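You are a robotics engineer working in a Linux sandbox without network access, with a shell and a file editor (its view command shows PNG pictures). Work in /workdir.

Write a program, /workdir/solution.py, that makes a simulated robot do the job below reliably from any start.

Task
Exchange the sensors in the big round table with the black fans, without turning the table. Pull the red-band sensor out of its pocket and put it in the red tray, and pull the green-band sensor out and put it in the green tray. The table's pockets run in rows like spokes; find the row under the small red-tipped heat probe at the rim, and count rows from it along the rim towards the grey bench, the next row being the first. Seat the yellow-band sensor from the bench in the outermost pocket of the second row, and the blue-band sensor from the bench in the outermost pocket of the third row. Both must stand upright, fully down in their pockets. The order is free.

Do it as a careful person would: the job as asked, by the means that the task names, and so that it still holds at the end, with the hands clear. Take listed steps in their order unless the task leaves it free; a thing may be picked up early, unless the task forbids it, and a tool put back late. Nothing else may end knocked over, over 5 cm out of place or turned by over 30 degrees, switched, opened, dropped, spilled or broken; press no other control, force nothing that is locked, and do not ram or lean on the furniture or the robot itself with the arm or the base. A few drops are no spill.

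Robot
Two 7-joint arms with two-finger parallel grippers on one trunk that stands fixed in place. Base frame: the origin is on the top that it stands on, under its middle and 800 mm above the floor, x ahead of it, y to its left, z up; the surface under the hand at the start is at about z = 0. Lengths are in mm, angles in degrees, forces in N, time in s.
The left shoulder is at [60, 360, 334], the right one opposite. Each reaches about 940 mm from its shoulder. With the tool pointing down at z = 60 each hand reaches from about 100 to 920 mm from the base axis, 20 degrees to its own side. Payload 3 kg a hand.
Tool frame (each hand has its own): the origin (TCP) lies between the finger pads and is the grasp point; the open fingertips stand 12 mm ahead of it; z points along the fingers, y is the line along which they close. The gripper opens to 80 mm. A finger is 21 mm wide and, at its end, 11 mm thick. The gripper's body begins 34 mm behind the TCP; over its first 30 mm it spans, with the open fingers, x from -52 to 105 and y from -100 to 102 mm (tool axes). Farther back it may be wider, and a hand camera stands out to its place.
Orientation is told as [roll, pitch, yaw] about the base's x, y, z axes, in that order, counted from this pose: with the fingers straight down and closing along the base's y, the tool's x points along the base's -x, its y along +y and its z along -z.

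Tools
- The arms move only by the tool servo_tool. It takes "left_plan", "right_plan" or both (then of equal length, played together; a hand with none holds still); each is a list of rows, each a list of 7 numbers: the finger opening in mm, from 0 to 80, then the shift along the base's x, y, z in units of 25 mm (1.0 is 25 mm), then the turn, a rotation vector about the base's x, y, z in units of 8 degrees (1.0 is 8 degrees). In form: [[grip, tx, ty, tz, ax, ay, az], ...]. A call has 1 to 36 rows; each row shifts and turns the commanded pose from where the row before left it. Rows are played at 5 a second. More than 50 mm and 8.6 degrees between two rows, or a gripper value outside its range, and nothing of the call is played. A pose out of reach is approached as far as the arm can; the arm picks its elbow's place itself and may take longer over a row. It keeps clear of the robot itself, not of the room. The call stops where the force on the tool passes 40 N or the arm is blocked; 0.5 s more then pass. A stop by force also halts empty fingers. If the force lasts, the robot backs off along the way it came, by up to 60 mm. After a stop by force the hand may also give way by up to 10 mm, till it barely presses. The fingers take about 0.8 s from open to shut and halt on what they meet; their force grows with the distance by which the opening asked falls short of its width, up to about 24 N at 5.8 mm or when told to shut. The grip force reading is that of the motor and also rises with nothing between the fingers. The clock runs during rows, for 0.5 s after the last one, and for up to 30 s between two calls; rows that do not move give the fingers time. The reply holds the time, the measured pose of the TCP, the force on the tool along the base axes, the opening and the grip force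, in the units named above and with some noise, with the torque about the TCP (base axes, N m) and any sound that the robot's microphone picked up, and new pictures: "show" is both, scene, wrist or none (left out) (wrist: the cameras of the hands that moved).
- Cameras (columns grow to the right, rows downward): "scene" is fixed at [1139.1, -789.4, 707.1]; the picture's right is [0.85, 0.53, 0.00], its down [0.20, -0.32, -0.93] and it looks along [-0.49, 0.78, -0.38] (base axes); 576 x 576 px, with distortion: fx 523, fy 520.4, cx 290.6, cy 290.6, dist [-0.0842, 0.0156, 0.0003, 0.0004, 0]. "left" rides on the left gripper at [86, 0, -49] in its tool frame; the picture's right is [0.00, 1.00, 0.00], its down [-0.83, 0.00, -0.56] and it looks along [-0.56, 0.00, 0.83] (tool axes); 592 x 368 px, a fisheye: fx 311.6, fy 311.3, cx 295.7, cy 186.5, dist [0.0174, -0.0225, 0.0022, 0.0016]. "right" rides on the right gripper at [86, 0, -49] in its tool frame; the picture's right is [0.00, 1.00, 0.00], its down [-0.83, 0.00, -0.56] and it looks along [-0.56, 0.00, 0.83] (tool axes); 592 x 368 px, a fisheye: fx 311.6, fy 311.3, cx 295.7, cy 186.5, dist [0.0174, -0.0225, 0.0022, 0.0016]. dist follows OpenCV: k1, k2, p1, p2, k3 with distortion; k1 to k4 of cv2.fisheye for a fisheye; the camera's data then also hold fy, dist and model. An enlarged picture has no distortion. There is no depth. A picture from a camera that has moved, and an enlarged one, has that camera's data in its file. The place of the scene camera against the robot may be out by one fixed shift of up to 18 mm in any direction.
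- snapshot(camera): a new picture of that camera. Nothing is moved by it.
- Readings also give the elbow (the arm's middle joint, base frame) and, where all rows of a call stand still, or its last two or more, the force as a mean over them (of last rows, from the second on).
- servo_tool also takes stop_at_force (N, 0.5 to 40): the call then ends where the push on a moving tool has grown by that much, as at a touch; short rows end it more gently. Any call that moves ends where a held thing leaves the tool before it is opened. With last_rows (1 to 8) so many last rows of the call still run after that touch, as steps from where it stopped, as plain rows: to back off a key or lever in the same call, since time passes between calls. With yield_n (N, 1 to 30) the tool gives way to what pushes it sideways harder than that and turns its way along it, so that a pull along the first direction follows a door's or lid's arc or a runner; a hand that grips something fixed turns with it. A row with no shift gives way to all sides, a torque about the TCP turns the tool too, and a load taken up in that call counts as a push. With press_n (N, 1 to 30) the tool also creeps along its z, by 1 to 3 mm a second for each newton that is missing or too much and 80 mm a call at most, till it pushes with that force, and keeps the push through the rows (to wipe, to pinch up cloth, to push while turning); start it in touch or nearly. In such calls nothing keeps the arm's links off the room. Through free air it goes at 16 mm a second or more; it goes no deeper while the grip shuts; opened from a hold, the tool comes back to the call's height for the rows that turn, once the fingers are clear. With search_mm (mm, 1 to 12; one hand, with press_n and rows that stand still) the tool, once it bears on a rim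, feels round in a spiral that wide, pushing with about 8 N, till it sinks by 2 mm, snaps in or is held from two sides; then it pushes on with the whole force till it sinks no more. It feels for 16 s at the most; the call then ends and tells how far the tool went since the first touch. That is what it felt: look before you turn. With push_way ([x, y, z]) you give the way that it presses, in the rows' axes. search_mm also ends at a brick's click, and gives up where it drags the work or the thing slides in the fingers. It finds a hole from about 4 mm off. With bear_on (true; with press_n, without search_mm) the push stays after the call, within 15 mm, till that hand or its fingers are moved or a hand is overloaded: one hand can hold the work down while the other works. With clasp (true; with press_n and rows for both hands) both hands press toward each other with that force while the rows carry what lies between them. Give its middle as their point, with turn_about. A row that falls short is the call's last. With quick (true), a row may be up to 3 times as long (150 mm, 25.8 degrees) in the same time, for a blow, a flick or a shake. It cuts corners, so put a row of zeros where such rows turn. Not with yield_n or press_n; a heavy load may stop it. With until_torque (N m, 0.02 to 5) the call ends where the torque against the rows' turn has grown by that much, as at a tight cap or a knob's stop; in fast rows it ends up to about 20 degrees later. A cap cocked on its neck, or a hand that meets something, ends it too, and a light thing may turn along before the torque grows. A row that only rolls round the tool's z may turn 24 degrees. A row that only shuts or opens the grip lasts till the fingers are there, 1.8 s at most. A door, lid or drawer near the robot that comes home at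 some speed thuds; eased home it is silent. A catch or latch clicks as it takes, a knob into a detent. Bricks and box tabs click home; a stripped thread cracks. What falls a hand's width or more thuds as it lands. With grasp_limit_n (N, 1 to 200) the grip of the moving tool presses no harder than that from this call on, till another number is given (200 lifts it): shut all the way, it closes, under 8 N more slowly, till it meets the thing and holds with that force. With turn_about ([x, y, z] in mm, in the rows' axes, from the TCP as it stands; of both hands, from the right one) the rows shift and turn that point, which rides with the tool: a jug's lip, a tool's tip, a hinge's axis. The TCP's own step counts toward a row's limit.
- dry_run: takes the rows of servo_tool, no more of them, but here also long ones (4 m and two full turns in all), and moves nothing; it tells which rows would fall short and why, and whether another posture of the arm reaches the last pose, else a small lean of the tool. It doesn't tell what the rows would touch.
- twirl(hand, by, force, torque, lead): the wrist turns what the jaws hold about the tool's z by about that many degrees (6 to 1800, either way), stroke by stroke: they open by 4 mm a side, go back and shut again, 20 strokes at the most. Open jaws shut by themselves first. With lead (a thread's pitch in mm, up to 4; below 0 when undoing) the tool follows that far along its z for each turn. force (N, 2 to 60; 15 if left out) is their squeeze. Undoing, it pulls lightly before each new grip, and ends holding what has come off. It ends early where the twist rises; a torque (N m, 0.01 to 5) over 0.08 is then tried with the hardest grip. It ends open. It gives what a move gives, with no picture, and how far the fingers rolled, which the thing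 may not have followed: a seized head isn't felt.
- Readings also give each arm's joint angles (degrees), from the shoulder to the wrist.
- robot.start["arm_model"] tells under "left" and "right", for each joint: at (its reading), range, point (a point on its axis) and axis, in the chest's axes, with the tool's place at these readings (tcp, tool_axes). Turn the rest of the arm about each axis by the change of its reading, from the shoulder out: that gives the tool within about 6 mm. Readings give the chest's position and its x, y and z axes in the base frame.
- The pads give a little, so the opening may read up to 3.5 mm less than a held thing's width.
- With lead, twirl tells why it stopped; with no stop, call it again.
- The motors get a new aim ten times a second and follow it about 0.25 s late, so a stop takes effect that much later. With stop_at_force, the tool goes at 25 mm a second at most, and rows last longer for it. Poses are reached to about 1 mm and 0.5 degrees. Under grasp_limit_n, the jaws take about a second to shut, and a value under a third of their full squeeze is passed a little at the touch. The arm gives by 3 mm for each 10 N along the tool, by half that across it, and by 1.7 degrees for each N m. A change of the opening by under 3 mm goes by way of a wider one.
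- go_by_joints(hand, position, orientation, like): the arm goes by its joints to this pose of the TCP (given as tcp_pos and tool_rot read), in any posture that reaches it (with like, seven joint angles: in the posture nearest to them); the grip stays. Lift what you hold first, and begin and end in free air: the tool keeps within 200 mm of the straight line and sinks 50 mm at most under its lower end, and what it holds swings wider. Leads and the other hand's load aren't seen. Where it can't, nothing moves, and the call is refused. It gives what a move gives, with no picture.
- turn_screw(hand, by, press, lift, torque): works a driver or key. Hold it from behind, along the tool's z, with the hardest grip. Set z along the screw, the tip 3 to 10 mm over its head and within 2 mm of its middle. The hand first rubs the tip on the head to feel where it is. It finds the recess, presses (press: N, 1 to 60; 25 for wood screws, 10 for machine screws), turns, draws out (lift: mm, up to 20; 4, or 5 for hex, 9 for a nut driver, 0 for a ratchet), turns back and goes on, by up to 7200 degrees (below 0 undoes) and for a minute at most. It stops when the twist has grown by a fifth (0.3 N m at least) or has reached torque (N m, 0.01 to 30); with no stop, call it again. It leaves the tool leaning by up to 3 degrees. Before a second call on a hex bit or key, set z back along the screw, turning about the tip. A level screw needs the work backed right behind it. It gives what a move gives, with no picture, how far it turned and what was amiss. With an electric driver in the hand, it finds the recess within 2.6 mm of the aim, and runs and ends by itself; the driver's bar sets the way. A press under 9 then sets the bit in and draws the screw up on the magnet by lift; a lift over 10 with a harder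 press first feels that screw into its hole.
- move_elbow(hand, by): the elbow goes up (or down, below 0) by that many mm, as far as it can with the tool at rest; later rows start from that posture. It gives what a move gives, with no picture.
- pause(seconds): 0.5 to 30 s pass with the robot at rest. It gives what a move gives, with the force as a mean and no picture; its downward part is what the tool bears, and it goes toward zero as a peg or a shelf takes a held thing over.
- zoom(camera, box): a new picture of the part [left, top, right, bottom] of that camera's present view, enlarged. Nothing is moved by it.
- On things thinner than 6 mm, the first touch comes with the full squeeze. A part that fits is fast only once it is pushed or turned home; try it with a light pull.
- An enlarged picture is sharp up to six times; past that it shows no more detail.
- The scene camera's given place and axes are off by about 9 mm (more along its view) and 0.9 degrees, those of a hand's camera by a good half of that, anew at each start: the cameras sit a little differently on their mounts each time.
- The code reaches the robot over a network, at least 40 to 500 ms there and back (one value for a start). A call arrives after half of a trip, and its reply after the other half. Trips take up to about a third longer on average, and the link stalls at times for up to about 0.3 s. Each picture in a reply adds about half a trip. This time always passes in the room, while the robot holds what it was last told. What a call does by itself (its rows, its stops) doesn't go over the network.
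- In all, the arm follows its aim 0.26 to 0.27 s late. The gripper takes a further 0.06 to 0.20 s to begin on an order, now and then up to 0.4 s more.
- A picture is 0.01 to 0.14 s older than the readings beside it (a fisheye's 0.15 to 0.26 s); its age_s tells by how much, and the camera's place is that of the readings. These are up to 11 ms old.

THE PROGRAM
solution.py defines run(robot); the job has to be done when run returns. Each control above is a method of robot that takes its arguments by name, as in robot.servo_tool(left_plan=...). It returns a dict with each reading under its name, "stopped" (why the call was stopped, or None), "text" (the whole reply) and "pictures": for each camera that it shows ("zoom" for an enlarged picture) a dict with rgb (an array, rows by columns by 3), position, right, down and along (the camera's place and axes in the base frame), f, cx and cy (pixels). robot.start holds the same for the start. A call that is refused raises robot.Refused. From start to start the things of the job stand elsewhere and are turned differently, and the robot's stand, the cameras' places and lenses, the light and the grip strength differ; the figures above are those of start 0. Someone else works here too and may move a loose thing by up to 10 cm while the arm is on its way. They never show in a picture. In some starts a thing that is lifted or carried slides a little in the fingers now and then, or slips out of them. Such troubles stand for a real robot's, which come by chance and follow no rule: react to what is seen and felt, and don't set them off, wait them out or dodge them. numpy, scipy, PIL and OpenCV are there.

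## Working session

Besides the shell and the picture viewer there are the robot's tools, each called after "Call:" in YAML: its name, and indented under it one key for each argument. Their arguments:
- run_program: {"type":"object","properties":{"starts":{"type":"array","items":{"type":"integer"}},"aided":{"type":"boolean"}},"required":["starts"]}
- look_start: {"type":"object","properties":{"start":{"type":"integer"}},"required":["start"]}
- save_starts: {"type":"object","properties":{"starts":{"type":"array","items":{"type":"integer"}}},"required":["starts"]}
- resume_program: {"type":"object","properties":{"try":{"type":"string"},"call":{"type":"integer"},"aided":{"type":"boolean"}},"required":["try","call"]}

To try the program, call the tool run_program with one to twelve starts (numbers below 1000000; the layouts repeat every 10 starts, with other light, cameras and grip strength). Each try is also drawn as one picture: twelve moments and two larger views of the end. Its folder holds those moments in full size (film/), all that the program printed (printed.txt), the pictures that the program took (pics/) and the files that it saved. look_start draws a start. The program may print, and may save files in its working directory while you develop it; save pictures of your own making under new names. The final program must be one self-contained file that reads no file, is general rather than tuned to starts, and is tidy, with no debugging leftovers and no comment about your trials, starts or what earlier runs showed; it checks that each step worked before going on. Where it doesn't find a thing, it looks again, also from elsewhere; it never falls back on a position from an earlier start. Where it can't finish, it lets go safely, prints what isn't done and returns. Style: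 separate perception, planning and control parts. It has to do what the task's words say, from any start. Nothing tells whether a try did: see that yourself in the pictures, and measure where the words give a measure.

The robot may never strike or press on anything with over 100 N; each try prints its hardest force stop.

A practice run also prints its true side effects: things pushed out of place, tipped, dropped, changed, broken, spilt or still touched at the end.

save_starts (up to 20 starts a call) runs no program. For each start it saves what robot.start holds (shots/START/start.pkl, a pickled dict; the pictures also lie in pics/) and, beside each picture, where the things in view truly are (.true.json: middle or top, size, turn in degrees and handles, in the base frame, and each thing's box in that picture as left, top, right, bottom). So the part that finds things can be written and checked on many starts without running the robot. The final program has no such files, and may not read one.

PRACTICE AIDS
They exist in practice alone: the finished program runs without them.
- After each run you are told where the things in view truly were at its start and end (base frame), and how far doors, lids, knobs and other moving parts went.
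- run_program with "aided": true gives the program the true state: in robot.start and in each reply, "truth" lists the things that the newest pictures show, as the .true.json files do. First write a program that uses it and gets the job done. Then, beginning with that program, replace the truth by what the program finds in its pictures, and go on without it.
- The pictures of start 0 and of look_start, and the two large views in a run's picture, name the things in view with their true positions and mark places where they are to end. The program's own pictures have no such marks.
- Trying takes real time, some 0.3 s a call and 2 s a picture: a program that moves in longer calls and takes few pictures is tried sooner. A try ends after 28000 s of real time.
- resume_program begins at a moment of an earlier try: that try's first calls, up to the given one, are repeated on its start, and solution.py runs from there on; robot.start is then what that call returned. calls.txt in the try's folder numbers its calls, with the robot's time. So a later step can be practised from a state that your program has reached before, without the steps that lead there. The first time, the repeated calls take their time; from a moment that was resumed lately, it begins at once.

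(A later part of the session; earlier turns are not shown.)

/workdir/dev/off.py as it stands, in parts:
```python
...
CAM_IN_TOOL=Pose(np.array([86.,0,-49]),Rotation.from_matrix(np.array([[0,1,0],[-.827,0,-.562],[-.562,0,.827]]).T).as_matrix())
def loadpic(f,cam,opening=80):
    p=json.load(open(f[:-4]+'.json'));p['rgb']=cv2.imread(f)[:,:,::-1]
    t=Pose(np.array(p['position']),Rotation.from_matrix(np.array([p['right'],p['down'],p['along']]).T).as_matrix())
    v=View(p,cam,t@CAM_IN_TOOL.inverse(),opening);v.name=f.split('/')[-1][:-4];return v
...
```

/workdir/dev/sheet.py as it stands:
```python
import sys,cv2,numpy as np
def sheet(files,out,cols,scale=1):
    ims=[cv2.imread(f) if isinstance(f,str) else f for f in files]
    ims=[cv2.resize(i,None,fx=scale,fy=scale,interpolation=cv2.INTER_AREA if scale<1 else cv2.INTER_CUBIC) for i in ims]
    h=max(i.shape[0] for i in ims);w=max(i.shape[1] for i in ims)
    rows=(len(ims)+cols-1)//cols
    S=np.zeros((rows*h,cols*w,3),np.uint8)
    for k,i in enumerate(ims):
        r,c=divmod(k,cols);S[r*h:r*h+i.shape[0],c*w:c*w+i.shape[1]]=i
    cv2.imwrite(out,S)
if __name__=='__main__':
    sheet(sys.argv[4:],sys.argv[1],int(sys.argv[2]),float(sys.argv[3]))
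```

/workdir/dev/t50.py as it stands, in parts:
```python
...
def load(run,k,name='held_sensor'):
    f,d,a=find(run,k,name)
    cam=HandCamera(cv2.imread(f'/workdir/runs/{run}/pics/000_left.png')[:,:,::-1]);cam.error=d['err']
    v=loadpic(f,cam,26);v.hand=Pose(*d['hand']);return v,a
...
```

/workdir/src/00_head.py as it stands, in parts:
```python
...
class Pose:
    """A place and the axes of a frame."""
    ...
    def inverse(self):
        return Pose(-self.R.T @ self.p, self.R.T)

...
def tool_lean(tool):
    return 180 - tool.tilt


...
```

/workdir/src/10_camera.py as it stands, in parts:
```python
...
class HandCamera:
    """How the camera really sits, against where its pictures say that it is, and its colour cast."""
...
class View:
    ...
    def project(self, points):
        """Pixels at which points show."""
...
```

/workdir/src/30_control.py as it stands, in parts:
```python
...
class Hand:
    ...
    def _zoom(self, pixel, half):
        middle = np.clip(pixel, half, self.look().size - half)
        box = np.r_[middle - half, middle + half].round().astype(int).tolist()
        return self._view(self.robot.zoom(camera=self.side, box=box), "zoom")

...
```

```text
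truly, at the start (base frame, mm): red-band sensor middle [961.0, 204.0, 142.0], turned -41.0 degrees; red sorting tray middle [479.0, 17.0, 15.0], turned -128.0 degrees; green-band sensor middle [819.0, 421.0, 142.0], turned -70.0 degrees; green sorting tray middle [427.0, 177.0, 15.0], turned -52.0 degrees; yellow-band sensor middle [523.0, 247.0, 18.0], turned 100.0 degrees; fifth outer pocket top [901.0, 267.0, 124.0], turned -142.0 degrees; blue-band sensor middle [582.0, 242.0, 18.0], turned -21.0 degrees; fourth outer pocket top [853.0, 340.0, 124.0], turned -152.0 degrees; main switch middle [518.0, -130.0, 65.0], turned to 90.0 degrees (shut 0.0, open 90.0); fan switch middle [518.0, -195.0, 65.0], turned to 0.0 degrees (shut 0.0, open 120.0); pocket bar middle [315.0, 270.0, 6.0], turned -90.0 degrees; belt switch middle [518.0, -263.0, 65.0], turned to 0.0 degrees (shut -50.0, open 50.0); work carrier middle [560.0, 691.0, 93.0], turned -155.0 degrees
truly, at the end (base frame, mm): red-band sensor middle [474.0, 16.0, 10.0], turned 39.0 degrees; red sorting tray middle [479.0, 17.0, 15.0], turned -128.0 degrees; green-band sensor middle [420.0, 177.0, 10.0], turned -83.0 degrees; green sorting tray middle [427.0, 177.0, 15.0], turned -52.0 degrees; yellow-band sensor middle [901.0, 267.0, 142.0], turned 129.0 degrees; fifth outer pocket top [901.0, 267.0, 124.0], turned -142.0 degrees; blue-band sensor middle [854.0, 340.0, 142.0], turned 118.0 degrees; fourth outer pocket top [853.0, 340.0, 124.0], turned -152.0 degrees; tester contact arm middle [442.0, -492.0, 99.0], turned to 150.0 degrees (shut 0.0, open 150.0); home button middle [518.0, -433.0, 57.0], slid to -0.0 (shut 0.0, open 4.0); index button middle [518.0, -387.0, 57.0], slid to -0.0 (shut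 0.0, open 4.0); table direction switch middle [518.0, -330.0, 65.0], turned to 0.0 degrees (shut 0.0, open 90.0); work carrier middle [279.0, -420.0, 37.0], turned -90.0 degrees; emergency stop button middle [600.0, -410.0, 80.0], slid to 0.0 (shut 0.0, open 8.0); belt switch middle [518.0, -263.0, 65.0], turned to 0.0 degrees (shut -50.0, open 50.0); dusting brush middle [410.0, -392.0, 8.0], turned -90.0 degrees
truly, parts that move: main switch turns from 0 (shut) to 90 (open) degrees: 90 at the start, 90 to 90 on the way, 90 at the end; fan switch turns from 0 (shut) to 120 (open) degrees: 0 at the start, 0 to 0 on the way, 0 at the end; belt switch turns from -50 (shut) to 50 (open) degrees: 0 at the start, 0 to 0 on the way, 0 at the end; tester contact arm turns from 0 (shut) to 150 (open) degrees: 150 at the start, 150 to 150 on the way, 150 at the end; home button slides from 0 (shut) to 4 (open) mm: -0 at the start, -0 to -0 on the way, -0 at the end; index button slides from 0 (shut) to 4 (open) mm: -0 at the start, -0 to -0 on the way, -0 at the end; table direction switch turns from 0 (shut) to 90 (open) degrees: 0 at the start, 0 to 0 on the way, 0 at the end; emergency stop button slides from 0 (shut) to 8 (open) mm: 0 at the start, 0 to 0 on the way, 0 at the end
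Done: red-band sensor in its tray.
Done: green-band sensor in its tray.
Done: yellow-band sensor seated in row 2.
Done: blue-band sensor seated in row 3.

start 127: the program ran to its end; ended at 430 s after 205 calls; force stops 0; side effects: none; picture: runs/030_start127/film.png
truly, at the start (base frame, mm): red-band sensor middle [961.0, 354.0, 142.0], turned -41.0 degrees; red sorting tray middle [547.0, 133.0, 16.0], turned -149.0 degrees; green-band sensor middle [819.0, 571.0, 142.0], turned -70.0 degrees; green sorting tray middle [115.0, 159.0, 15.0], turned 113.0 degrees; yellow-band sensor middle [349.0, 222.0, 18.0], turned -42.0 degrees; fifth outer pocket top [901.0, 417.0, 124.0], turned -142.0 degrees; blue-band sensor middle [326.0, 562.0, 18.0], turned 5.0 degrees; fourth outer pocket top [853.0, 490.0, 124.0], turned -152.0 degrees; main switch middle [518.0, 20.0, 65.0], turned to 90.0 degrees (shut 0.0, open 90.0); fan switch middle [518.0, -45.0, 65.0], turned to 0.0 degrees (shut 0.0, open 120.0); belt switch middle [518.0, -113.0, 65.0], turned to 0.0 degrees (shut -50.0, open 50.0); pocket bar middle [315.0, 420.0, 6.0], turned -90.0 degrees; table direction switch middle [518.0, -180.0, 65.0], turned to 0.0 degrees (shut 0.0, open 90.0); pocket bar middle [245.0, 420.0, 6.0], turned -90.0 degrees; reset button middle [579.0, -185.0, 57.0], slid to -0.0 (shut 0.0, open 4.0)
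truly, at the end (base frame, mm): red-band sensor middle [547.0, 131.0, 11.0], turned 7.0 degrees; red sorting tray middle [547.0, 133.0, 16.0], turned -149.0 degrees; green-band sensor middle [114.0, 159.0, 22.0], turned 83.0 degrees; green sorting tray middle [115.0, 159.0, 15.0], turned 113.0 degrees; yellow-band sensor middle [901.0, 418.0, 142.0], turned 129.0 degrees; fifth outer pocket top [901.0, 417.0, 124.0], turned -142.0 degrees; blue-band sensor middle [853.0, 490.0, 142.0], turned 118.0 degrees; fourth outer pocket top [853.0, 490.0, 124.0], turned -152.0 degrees; tester contact arm middle [442.0, -342.0, 99.0], turned to 150.0 degrees (shut 0.0, open 150.0); test button middle [442.0, -478.0, 42.0], slid to -0.0 (shut 0.0, open 4.0); sensor tester middle [460.0, -435.0, 46.0], turned -90.0 degrees; home button middle [518.0, -283.0, 57.0], slid to -0.0 (shut 0.0, open 4.0); work carrier middle [279.0, -270.0, 37.0], turned -90.0 degrees; index button middle [518.0, -237.0, 57.0], slid to -0.0 (shut 0.0, open 4.0); emergency stop button middle [600.0, -260.0, 80.0], slid to 0.0 (shut 0.0, open 8.0); folded cleaning cloth middle [290.0, -500.0, 8.0], turned -90.0 degrees
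truly, parts that move: main switch turns from 0 (shut) to 90 (open) degrees: 90 at the start, 90 to 90 on the way, 90 at the end; fan switch turns from 0 (shut) to 120 (open) degrees: 0 at the start, 0 to 0 on the way, 0 at the end; belt switch turns from -50 (shut) to 50 (open) degrees: 0 at the start, 0 to 0 on the way, 0 at the end; table direction switch turns from 0 (shut) to 90 (open) degrees: 0 at the start, 0 to 0 on the way, 0 at the end; reset button slides from 0 (shut) to 4 (open) mm: -0 at the start, -0 to -0 on the way, -0 at the end; tester contact arm turns from 0 (shut) to 150 (open) degrees: 150 at the start, 150 to 150 on the way, 150 at the end; test button slides from 0 (shut) to 4 (open) mm: -0 at the start, -0 to -0 on the way, -0 at the end; home button slides from 0 (shut) to 4 (open) mm: -0 at the start, -0 to -0 on the way, -0 at the end
Done: red-band sensor in its tray.
Done: green-band sensor in its tray.
Done: yellow-band sensor seated in row 2.
Done: blue-band sensor seated in row 3.

start 128: the program ran to its end; ended at 359 s after 197 calls; force stops 0; side effects: none; picture: runs/030_start128/film.png
truly, at the start (base frame, mm): red-band sensor middle [911.0, 304.0, 142.0], turned -41.0 degrees; red sorting tray middle [489.0, 159.0, 15.0], turned 135.0 degrees; green-band sensor middle [769.0, 521.0, 142.0], turned -70.0 degrees; green sorting tray middle [289.0, 191.0, 15.0], turned 93.0 degrees; yellow-band sensor middle [535.0, 408.0, 18.0], turned -83.0 degrees; fifth outer pocket top [851.0, 367.0, 124.0], turned -142.0 degrees; blue-band sensor middle [565.0, 333.0, 18.0], turned 143.0 degrees; fourth outer pocket top [803.0, 440.0, 124.0], turned -152.0 degrees; main switch middle [468.0, -30.0, 65.0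], turned to 90.0 degrees (shut 0.0, open 90.0); fan switch middle [468.0, -95.0, 65.0], turned to 0.0 degrees (shut 0.0, open 120.0); belt switch middle [468.0, -163.0, 65.0], turned to 0.0 degrees (shut -50.0, open 50.0); work carrier middle [510.0, 792.0, 93.0], turned -155.0 degrees; table direction switch middle [468.0, -230.0, 65.0], turned to 0.0 degrees (shut 0.0, open 90.0)
truly, at the end (base frame, mm): red-band sensor middle [494.0, 160.0, 18.0], turned 9.0 degrees; red sorting tray middle [489.0, 159.0, 15.0], turned 135.0 degrees; green-band sensor middle [290.0, 189.0, 22.0], turned 78.0 degrees; green sorting tray middle [289.0, 191.0, 15.0], turned 93.0 degrees; yellow-band sensor middle [851.0, 368.0, 142.0], turned 129.0 degrees; fifth outer pocket top [851.0, 367.0, 124.0], turned -142.0 degrees; blue-band sensor middle [804.0, 441.0, 142.0], turned 118.0 degrees; fourth outer pocket top [803.0, 440.0, 124.0], turned -152.0 degrees; tester contact arm middle [392.0, -392.0, 99.0], turned to 150.0 degrees (shut 0.0, open 150.0); home button middle [468.0, -333.0, 57.0], slid to -0.0 (shut 0.0, open 4.0); emergency stop button middle [550.0, -310.0, 80.0], slid to 0.0 (shut 0.0, open 8.0); test button middle [392.0, -528.0, 42.0], slid to -0.0 (shut 0.0, open 4.0); index button middle [468.0, -287.0, 57.0], slid to -0.0 (shut 0.0, open 4.0); sensor tester middle [410.0, -485.0, 46.0], turned -90.0 degrees; table direction switch middle [468.0, -230.0, 65.0], turned to 0.0 degrees (shut 0.0, open 90.0); work carrier middle [229.0, -320.0, 37.0], turned -90.0 degrees
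truly, parts that move: main switch turns from 0 (shut) to 90 (open) degrees: 90 at the start, 90 to 90 on the way, 90 at the end; fan switch turns from 0 (shut) to 120 (open) degrees: 0 at the start, 0 to 0 on the way, 0 at the end; belt switch turns from -50 (shut) to 50 (open) degrees: 0 at the start, 0 to 0 on the way, 0 at the end; table direction switch turns from 0 (shut) to 90 (open) degrees: 0 at the start, 0 to 0 on the way, 0 at the end; tester contact arm turns from 0 (shut) to 150 (open) degrees: 150 at the start, 150 to 150 on the way, 150 at the end; home button slides from 0 (shut) to 4 (open) mm: -0 at the start, -0 to -0 on the way, -0 at the end; emergency stop button slides from 0 (shut) to 8 (open) mm: 0 at the start, 0 to 0 on the way, 0 at the end; test button slides from 0 (shut) to 4 (open) mm: -0 at the start, -0 to -0 on the way, -0 at the end
yellow-band sensor: the sensor slipped out of the fingers
Done: red-band sensor in its tray.
Done: green-band sensor in its tray.
Done: yellow-band sensor seated in row 2.
Done: blue-band sensor seated in row 3.

start 129: the program ran to its end; ended at 316 s after 180 calls; force stops 0; side effects: none; picture: runs/030_start129/film.png
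truly, at the start (base frame, mm): red-band sensor middle [938.0, 266.0, 138.0], turned -127.0 degrees; red sorting tray middle [619.0, 201.0, 15.0], turned 106.0 degrees; green-band sensor middle [820.0, 471.0, 142.0], turned -70.0 degrees; green sorting tray middle [376.0, 113.0, 15.0], turned -88.0 degrees; yellow-band sensor middle [415.0, 250.0, 18.0], turned 138.0 degrees; fifth outer pocket top [901.0, 317.0, 124.0], turned -142.0 degrees; blue-band sensor middle [396.0, 289.0, 18.0], turned -17.0 degrees; fourth outer pocket top [853.0, 390.0, 124.0], turned -152.0 degrees; tester contact arm middle [442.0, -442.0, 99.0], turned to 150.0 degrees (shut 0.0, open 150.0); test button middle [442.0, -578.0, 42.0], slid to -0.0 (shut 0.0, open 4.0); home button middle [518.0, -383.0, 57.0], slid to -0.0 (shut 0.0, open 4.0); emergency stop button middle [600.0, -360.0, 80.0], slid to 0.0 (shut 0.0, open 8.0); sensor tester middle [460.0, -535.0, 46.0], turned -90.0 degrees; index button middle [518.0, -337.0, 57.0], slid to -0.0 (shut 0.0, open 4.0); table direction switch middle [518.0, -280.0, 65.0], turned to 0.0 degrees (shut 0.0, open 90.0); work carrier middle [279.0, -370.0, 37.0], turned -90.0 degrees
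truly, at the end (base frame, mm): red-band sensor middle [618.0, 199.0, 18.0], turned 176.0 degrees; red sorting tray middle [619.0, 201.0, 15.0], turned 106.0 degrees; green-band sensor middle [369.0, 113.0, 10.0], turned -102.0 degrees; green sorting tray middle [376.0, 113.0, 15.0], turned -88.0 degrees; yellow-band sensor middle [901.0, 317.0, 142.0], turned -52.0 degrees; fifth outer pocket top [901.0, 317.0, 124.0], turned -142.0 degrees; blue-band sensor middle [853.0, 390.0, 142.0], turned 118.0 degrees; fourth outer pocket top [853.0, 390.0, 124.0], turned -152.0 degrees; tester contact arm middle [442.0, -442.0, 99.0], turned to 150.0 degrees (shut 0.0, open 150.0); home button middle [518.0, -383.0, 57.0], slid to -0.0 (shut 0.0, open 4.0); index button middle [518.0, -337.0, 57.0], slid to -0.0 (shut 0.0, open 4.0); work carrier middle [279.0, -370.0, 37.0], turned -90.0 degrees; table direction switch middle [518.0, -280.0, 65.0], turned to 0.0 degrees (shut 0.0, open 90.0); emergency stop button middle [600.0, -360.0, 80.0], slid to 0.0 (shut 0.0, open 8.0); test button middle [442.0, -578.0, 42.0], slid to -0.0 (shut 0.0, open 4.0); dusting brush middle [410.0, -342.0, 8.0], turned -90.0 degrees
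truly, parts that move: tester contact arm turns from 0 (shut) to 150 (open) degrees: 150 at the start, 150 to 150 on the way, 150 at the end; test button slides from 0 (shut) to 4 (open) mm: -0 at the start, -0 to -0 on the way, -0 at the end; home button slides from 0 (shut) to 4 (open) mm: -0 at the start, -0 to -0 on the way, -0 at the end; emergency stop button slides from 0 (shut) to 8 (open) mm: 0 at the start, 0 to 0 on the way, 0 at the end; index button slides from 0 (shut) to 4 (open) mm: -0 at the start, -0 to -0 on the way, -0 at the end; table direction switch turns from 0 (shut) to 90 (open) degrees: 0 at the start, 0 to 0 on the way, 0 at the end; main switch turns from 0 (shut) to 90 (open) degrees: 90 at the start, 90 to 90 on the way, 90 at the end; fan switch turns from 0 (shut) to 120 (open) degrees: 0 at the start, 0 to 0 on the way, 0 at the end
Done: red-band sensor in its tray.
Done: green-band sensor in its tray.
Done: yellow-band sensor seated in row 2.
Done: blue-band sensor seated in row 3.

start 132: the program ran to its end; ended at 417 s after 230 calls; force stops 0; side effects: none; picture: runs/030_start132/film.png
truly, at the start (base frame, mm): red-band sensor middle [961.0, 254.0, 142.0], turned -41.0 degrees; red sorting tray middle [567.0, 112.0, 15.0], turned 132.0 degrees; green-band sensor middle [819.0, 471.0, 142.0], turned -70.0 degrees; green sorting tray middle [345.0, 35.0, 15.0], turned -90.0 degrees; yellow-band sensor middle [412.0, 76.0, 18.0], turned 150.0 degrees; fifth outer pocket top [901.0, 317.0, 124.0], turned -142.0 degrees; blue-band sensor middle [398.0, 170.0, 18.0], turned -105.0 degrees; fourth outer pocket top [853.0, 390.0, 124.0], turned -152.0 degrees; main switch middle [518.0, -80.0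, 65.0], turned to 90.0 degrees (shut 0.0, open 90.0); fan switch middle [518.0, -145.0, 65.0], turned to 0.0 degrees (shut 0.0, open 120.0); belt switch middle [518.0, -213.0, 65.0], turned to 0.0 degrees (shut -50.0, open 50.0); table direction switch middle [518.0, -280.0, 65.0], turned to 0.0 degrees (shut 0.0, open 90.0); reset button middle [579.0, -285.0, 57.0], slid to -0.0 (shut 0.0, open 4.0); work carrier middle [560.0, 742.0, 93.0], turned -155.0 degrees; pocket bar middle [315.0, 320.0, 6.0], turned -90.0 degrees; fan impeller middle [913.0, 568.0, 209.0], turned to -0.0 degrees (shut 0.0, open 360.0)
truly, at the end (base frame, mm): red-band sensor middle [570.0, 112.0, 10.0], turned 149.0 degrees; red sorting tray middle [568.0, 112.0, 15.0], turned 132.0 degrees; green-band sensor middle [352.0, 29.0, 10.0], turned 60.0 degrees; green sorting tray middle [345.0, 35.0, 15.0], turned -90.0 degrees; yellow-band sensor middle [900.0, 317.0, 142.0], turned -52.0 degrees; fifth outer pocket top [901.0, 317.0, 124.0], turned -142.0 degrees; blue-band sensor middle [853.0, 390.0, 142.0], turned 118.0 degrees; fourth outer pocket top [853.0, 390.0, 124.0], turned -152.0 degrees; tester contact arm middle [442.0, -442.0, 99.0], turned to 150.0 degrees (shut 0.0, open 150.0); home button middle [518.0, -383.0, 57.0], slid to -0.0 (shut 0.0, open 4.0); index button middle [518.0, -337.0, 57.0], slid to -0.0 (shut 0.0, open 4.0); work carrier middle [279.0, -370.0, 37.0], turned -90.0 degrees; table direction switch middle [518.0, -280.0, 65.0], turned to 0.0 degrees (shut 0.0, open 90.0); emergency stop button middle [600.0, -360.0, 80.0], slid to 0.0 (shut 0.0, open 8.0); test button middle [442.0, -578.0, 42.0], slid to -0.0 (shut 0.0, open 4.0); dusting brush middle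 [410.0, -342.0, 8.0], turned -90.0 degrees
truly, parts that move: main switch turns from 0 (shut) to 90 (open) degrees: 90 at the start, 90 to 90 on the way, 90 at the end; fan switch turns from 0 (shut) to 120 (open) degrees: 0 at the start, 0 to 0 on the way, 0 at the end; belt switch turns from -50 (shut) to 50 (open) degrees: 0 at the start, 0 to 0 on the way, 0 at the end; table direction switch turns from 0 (shut) to 90 (open) degrees: 0 at the start, 0 to 0 on the way, 0 at the end; reset button slides from 0 (shut) to 4 (open) mm: -0 at the start, -0 to -0 on the way, -0 at the end; fan impeller turns from 0 (shut) to 360 (open) degrees: -0 at the start, -0 to -0 on the way, 0 at the end; tester contact arm turns from 0 (shut) to 150 (open) degrees: 150 at the start, 150 to 150 on the way, 150 at the end; home button slides from 0 (shut) to 4 (open) mm: -0 at the start, -0 to -0 on the way, -0 at the end
yellow-band sensor: it has to be taken hold of in another way
Done: red-band sensor in its tray.
Done: green-band sensor in its tray.
Done: yellow-band sensor seated in row 2.
Done: blue-band sensor seated in row 3.

start 139: the program ran to its end; ended at 343 s after 184 calls; force stops 0; side effects: none; picture: runs/030_start139/film.png
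truly, at the start (base frame, mm): red-band sensor middle [938.0, 266.0, 138.0], turned -127.0 degrees; red sorting tray middle [619.0, 201.0, 15.0], turned 106.0 degrees; green-band sensor middle [820.0, 471.0, 142.0], turned -70.0 degrees; green sorting tray middle [376.0, 113.0, 15.0], turned -88.0 degrees; yellow-band sensor middle [415.0, 250.0, 18.0], turned 138.0 degrees; fifth outer pocket top [901.0, 317.0, 124.0], turned -142.0 degrees; blue-band sensor middle [396.0, 289.0, 18.0], turned -17.0 degrees; fourth outer pocket top [853.0, 390.0, 124.0], turned -152.0 degrees; main switch middle [518.0, -80.0, 65.0], turned to 90.0 degrees (shut 0.0, open 90.0); pocket bar middle [315.0, 320.0, 6.0], turned -90.0 degrees; pocket bar middle [245.0, 320.0, 6.0], turned -90.0 degrees; fan switch middle [518.0, -145.0, 65.0], turned to 0.0 degrees (shut 0.0, open 120.0); work carrier middle [560.0, 741.0, 93.0], turned -155.0 degrees; belt switch middle [518.0, -213.0, 65.0], turned to 0.0 degrees (shut -50.0, open 50.0)
truly, at the end (base frame, mm): red-band sensor middle [619.0, 201.0, 18.0], turned 127.0 degrees; red sorting tray middle [619.0, 201.0, 15.0], turned 106.0 degrees; green-band sensor middle [369.0, 116.0, 10.0], turned -118.0 degrees; green sorting tray middle [376.0, 113.0, 15.0], turned -88.0 degrees; yellow-band sensor middle [901.0, 316.0, 142.0], turned -51.0 degrees; fifth outer pocket top [901.0, 317.0, 124.0], turned -142.0 degrees; blue-band sensor middle [854.0, 390.0, 142.0], turned 118.0 degrees; fourth outer pocket top [853.0, 390.0, 124.0], turned -152.0 degrees; tester contact arm middle [442.0, -442.0, 99.0], turned to 150.0 degrees (shut 0.0, open 150.0); home button middle [518.0, -383.0, 57.0], slid to -0.0 (shut 0.0, open 4.0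); index button middle [518.0, -337.0, 57.0], slid to -0.0 (shut 0.0, open 4.0); work carrier middle [279.0, -370.0, 37.0], turned -90.0 degrees; table direction switch middle [518.0, -280.0, 65.0], turned to 0.0 degrees (shut 0.0, open 90.0); emergency stop button middle [600.0, -360.0, 80.0], slid to 0.0 (shut 0.0, open 8.0); test button middle [442.0, -578.0, 42.0], slid to -0.0 (shut 0.0, open 4.0); dusting brush middle [410.0, -342.0, 8.0], turned -90.0 degrees
truly, parts that move: main switch turns from 0 (shut) to 90 (open) degrees: 90 at the start, 90 to 90 on the way, 90 at the end; fan switch turns from 0 (shut) to 120 (open) degrees: 0 at the start, 0 to 0 on the way, 0 at the end; belt switch turns from -50 (shut) to 50 (open) degrees: 0 at the start, 0 to 0 on the way, 0 at the end; tester contact arm turns from 0 (shut) to 150 (open) degrees: 150 at the start, 150 to 150 on the way, 150 at the end; home button slides from 0 (shut) to 4 (open) mm: -0 at the start, -0 to -0 on the way, -0 at the end; index button slides from 0 (shut) to 4 (open) mm: -0 at the start, -0 to -0 on the way, -0 at the end; table direction switch turns from 0 (shut) to 90 (open) degrees: 0 at the start, 0 to 0 on the way, 0 at the end; emergency stop button slides from 0 (shut) to 8 (open) mm: 0 at the start, 0 to 0 on the way, 0 at the end
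Done: red-band sensor in its tray.
Done: green-band sensor in its tray.
Done: yellow-band sensor seated in row 2.
Done: blue-band sensor seated in row 3.
```

```bash
cd /workdir && sed -n '68,135p' runs/030_start123/calls.txt | cut -c1-170 | grep -v "zoom" | head -60; ls runs/030_start123/pics | wc -l
```

```text
68 127.2 s servo_tool
69 127.3 s snapshot
74 133.0 s servo_tool
75 133.1 s snapshot
77 137.3 s servo_tool
78 139.1 s servo_tool
79 140.5 s servo_tool
80 142.5 s servo_tool
81 147.7 s go_by_joints
82 149.1 s servo_tool
83 152.4 s servo_tool
84 152.4 s snapshot
85 154.8 s go_by_joints
86 157.0 s servo_tool
87 157.1 s snapshot
89 158.9 s go_by_joints
90 160.3 s servo_tool
91 160.4 s snapshot
93 162.5 s go_by_joints
94 163.9 s servo_tool
95 164.0 s snapshot
97 166.0 s go_by_joints
98 167.4 s servo_tool
99 167.5 s snapshot
107 173.5 s go_by_joints
108 174.9 s servo_tool
109 175.0 s snapshot
117 180.6 s go_by_joints
118 182.0 s servo_tool
119 182.0 s snapshot
129 190.1 s go_by_joints
130 191.5 s servo_tool
131 191.6 s snapshot
1894
```

View /workdir/runs/030_start123/film.png

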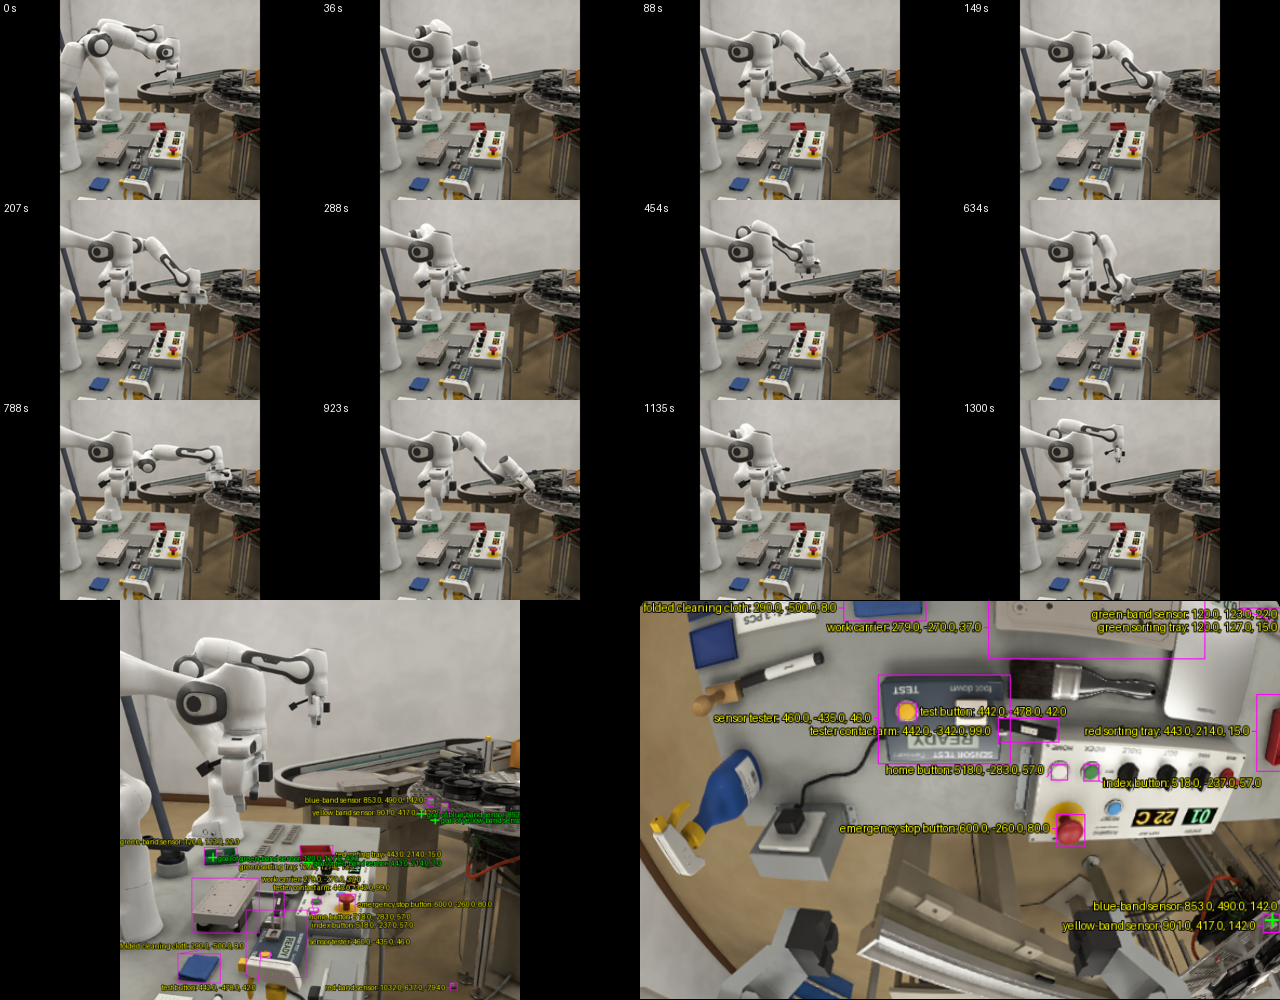

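```bash
cd /workdir && cat > /tmp/a.py <<'EOF'
exec(open('dev/off.py').read())
import os,re
d='runs/030_start123/pics/'
fs=sorted(glob.glob(d+'*_left.json'),key=lambda f:int(os.path.basename(f).split('_')[0]))
for f in fs[12:36]:
    p=json.load(open(f));t=Pose(np.array(p['position']),Rotation.from_matrix(np.array([p['right'],p['down'],p['along']]).T).as_matrix())@CAM_IN_TOOL.inverse()
    print(os.path.basename(f),t.p.round(),round(tool_lean(t)),end=' | ')
EOF
OMP_NUM_THREADS=1 python3 /tmp/a.py; echo; awk '{t=$2+0; if (t-p>9) print $0, "gap", t-p; p=t}' runs/030_start123/calls.txt | head -20; ls runs/030_start123/pics | sort -n | sed -n '100,104p'
```

```text
079_left.json [789. 339. 300.] 5 | 086_left.json [923. 333. 207.] 50 | 093_left.json [938. 341. 167.] 50 | 104_left.json [681. 206. 202.] 20 | 107_left.json [542. 215. 190.] 50 | 112_left.json [529. 213. 152.] 50 | 116_left.json [441. 123. 152.] 50 | 121_left.json [638. 129. 152.] 50 | 132_left.json [676. 219. 176.] 15 | 142_left.json [668. 208. 176.] 15 | 155_left.json [685. 211. 176.] 18 | 165_left.json [719. 270. 139.] 10 | 174_left.json [683. 280. 139.] 10 | 185_left.json [646. 270. 139.] 10 | 195_left.json [619. 244. 139.] 10 | 208_left.json [746. 242. 139.] 10 | 218_left.json [755. 207. 139.] 10 | 228_left.json [559. 419. 330.] 25 | 240_left.json [559.  79. 330.] 25 | 256_left.json [479. 480. 330.] 15 | 269_left.json [449. 129. 330.] 15 | 278_left.json [329. 150. 330.] 22 | 294_left.json [419. 470. 330.] 12 | 306_left.json [539. 399. 300.] 25 | 
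67 125.4 s go_by_joints gap 19.4
301 347.1 s go_by_joints gap 11.3
556 584.1 s go_by_joints gap 12.4
571 612.7 s go_by_joints gap 10.6
1219 1267.3 s zoom gap 12.4
1221 1282.1 s go_by_joints gap 14.2
093_left.png
094_zoom.json
094_zoom.png
104_left.json
104_left.png
```

```bash
cd /workdir && sed -n '285,325p' runs/030_start123/calls.txt | cut -c1-60 | grep -v zoom | tr '\n' ';'; echo; cat > /tmp/a.py <<'EOF'
exec(open('dev/off.py').read())
import os,re
d='runs/030_start123/pics/'
fs=sorted(glob.glob(d+'*_left.json'),key=lambda f:int(os.path.basename(f).split('_')[0]))
for f in fs[36:52]:
    p=json.load(open(f));t=Pose(np.array(p['position']),Rotation.from_matrix(np.array([p['right'],p['down'],p['along']]).T).as_matrix())@CAM_IN_TOOL.inverse()
    print(os.path.basename(f),t.p.round(),round(tool_lean(t)),end=' | ')
EOF
OMP_NUM_THREADS=1 python3 /tmp/a.py; ls runs/030_start123/pics/*.png | xargs -n1 basename | sort -n | awk -F_ '$1>=300 && $1<=400' | tr '\n' ' '; cat dev/sheet.py
```

```text
288 327.9 s go_by_joints;289 329.3 s servo_tool;290 329.4 s snapshot;301 347.1 s go_by_joints;302 348.7 s servo_tool;303 348.8 s snapshot;306 353.1 s go_by_joints;307 354.9 s servo_tool;308 355.0 s snapshot;317 364.6 s go_by_joints;318 365.9 s servo_tool;319 366.0 s snapshot;
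324_left.json [559. 109. 301.] 30 | 338_left.json [854. 355. 208.] 0 | 343_left.json [819. 417. 276.] 50 | 355_left.json [820. 263. 276.] 50 | 366_left.json [869. 343. 301.] 18 | 377_left.json [871. 328. 300.] 15 | 388_left.json [801. 304. 263.] 10 | 398_left.json [827. 278. 263.] 10 | 408_left.json [792. 341. 263.] 10 | 419_left.json [802. 378. 263.] 10 | 430_left.json [829. 404. 263.] 10 | 441_left.json [559. 420. 330.] 25 | 452_left.json [559.  79. 330.] 25 | 466_left.json [479. 479. 330.] 15 | 477_left.json [449. 130. 330.] 15 | 488_left.json [329. 150. 331.] 22 | 300_zoom.png 301_zoom.png 302_zoom.png 303_zoom.png 306_left.png 307_zoom.png 308_zoom.png 309_zoom.png 310_zoom.png 311_zoom.png 312_zoom.png 313_zoom.png 314_zoom.png 315_zoom.png 316_zoom.png 317_zoom.png 318_zoom.png 319_zoom.png 321_zoom.png 324_left.png 325_zoom.png 326_zoom.png 327_zoom.png 328_zoom.png 329_zoom.png 330_zoom.png 331_zoom.png 332_zoom.png 333_zoom.png 334_zoom.png 338_left.png 339_zoom.png 340_zoom.png 343_left.png 344_zoom.png 345_zoom.png 346_zoom.png 347_zoom.png 348_zoom.png 349_zoom.png 350_zoom.png 351_zoom.png 355_left.png 356_zoom.png 357_zoom.png 358_zoom.png 359_zoom.png 360_zoom.png 361_zoom.png 362_zoom.png 363_zoom.png 366_left.png 367_zoom.png 368_zoom.png 369_zoom.png 370_zoom.png 371_zoom.png 372_zoom.png 373_zoom.png 377_left.png 378_zoom.png 379_zoom.png 380_zoom.png 381_zoom.png 382_zoom.png 383_zoom.png 384_zoom.png 385_zoom.png 388_left.png 389_zoom.png 390_zoom.png 391_zoom.png 392_zoom.png 393_zoom.png 394_zoom.png 395_zoom.png 398_left.png 399_zoom.png 400_zoom.png import sys,cv2,numpy as np
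def sheet(files,out,cols,scale=1):
    ims=[cv2.imread(f) if isinstance(f,str) else f for f in files]
    ims=[cv2.resize(i,None,fx=scale,fy=scale,interpolation=cv2.INTER_AREA if scale<1 else cv2.INTER_CUBIC) for i in ims]
    h=max(i.shape[0] for i in ims);w=max(i.shape[1] for i in ims)
    rows=(len(ims)+cols-1)//cols
    S=np.zeros((rows*h,cols*w,3),np.uint8)
    for k,i in enumerate(ims):
        r,c=divmod(k,cols);S[r*h:r*h+i.shape[0],c*w:c*w+i.shape[1]]=i
    cv2.imwrite(out,S)
if __name__=='__main__':
    sheet(sys.argv[4:],sys.argv[1],int(sys.argv[2]),float(sys.argv[3]))
```

View /workdir/runs/030_start123/pics/104_left.png

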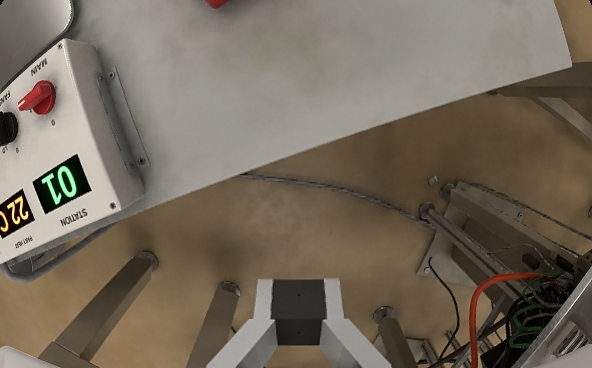

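```bash
cd /workdir && cat > /tmp/a.py <<'EOF'
exec(open('dev/off.py').read())
d='runs/030_start123/pics/'
cam=HandCamera(cv2.imread(d+'000_left.png')[:,:,::-1])
v=loadpic(d+'104_left.png',cam,0);print('true end place shows at pixel',v.project(np.array([1032,637,-794.])))
crop=cv2.resize(cv2.imread(d+'104_left.png')[150:210,403:463],None,fx=6,fy=6,interpolation=cv2.INTER_CUBIC)
sheet([crop]+[cv2.resize(cv2.imread(d+f'{k}_zoom.png'),(360,360)) for k in(334,340)],'dev/a.png',3)
EOF
OMP_NUM_THREADS=1 python3 /tmp/a.py
```

```text
true end place shows at pixel [431.95 180.93]
```

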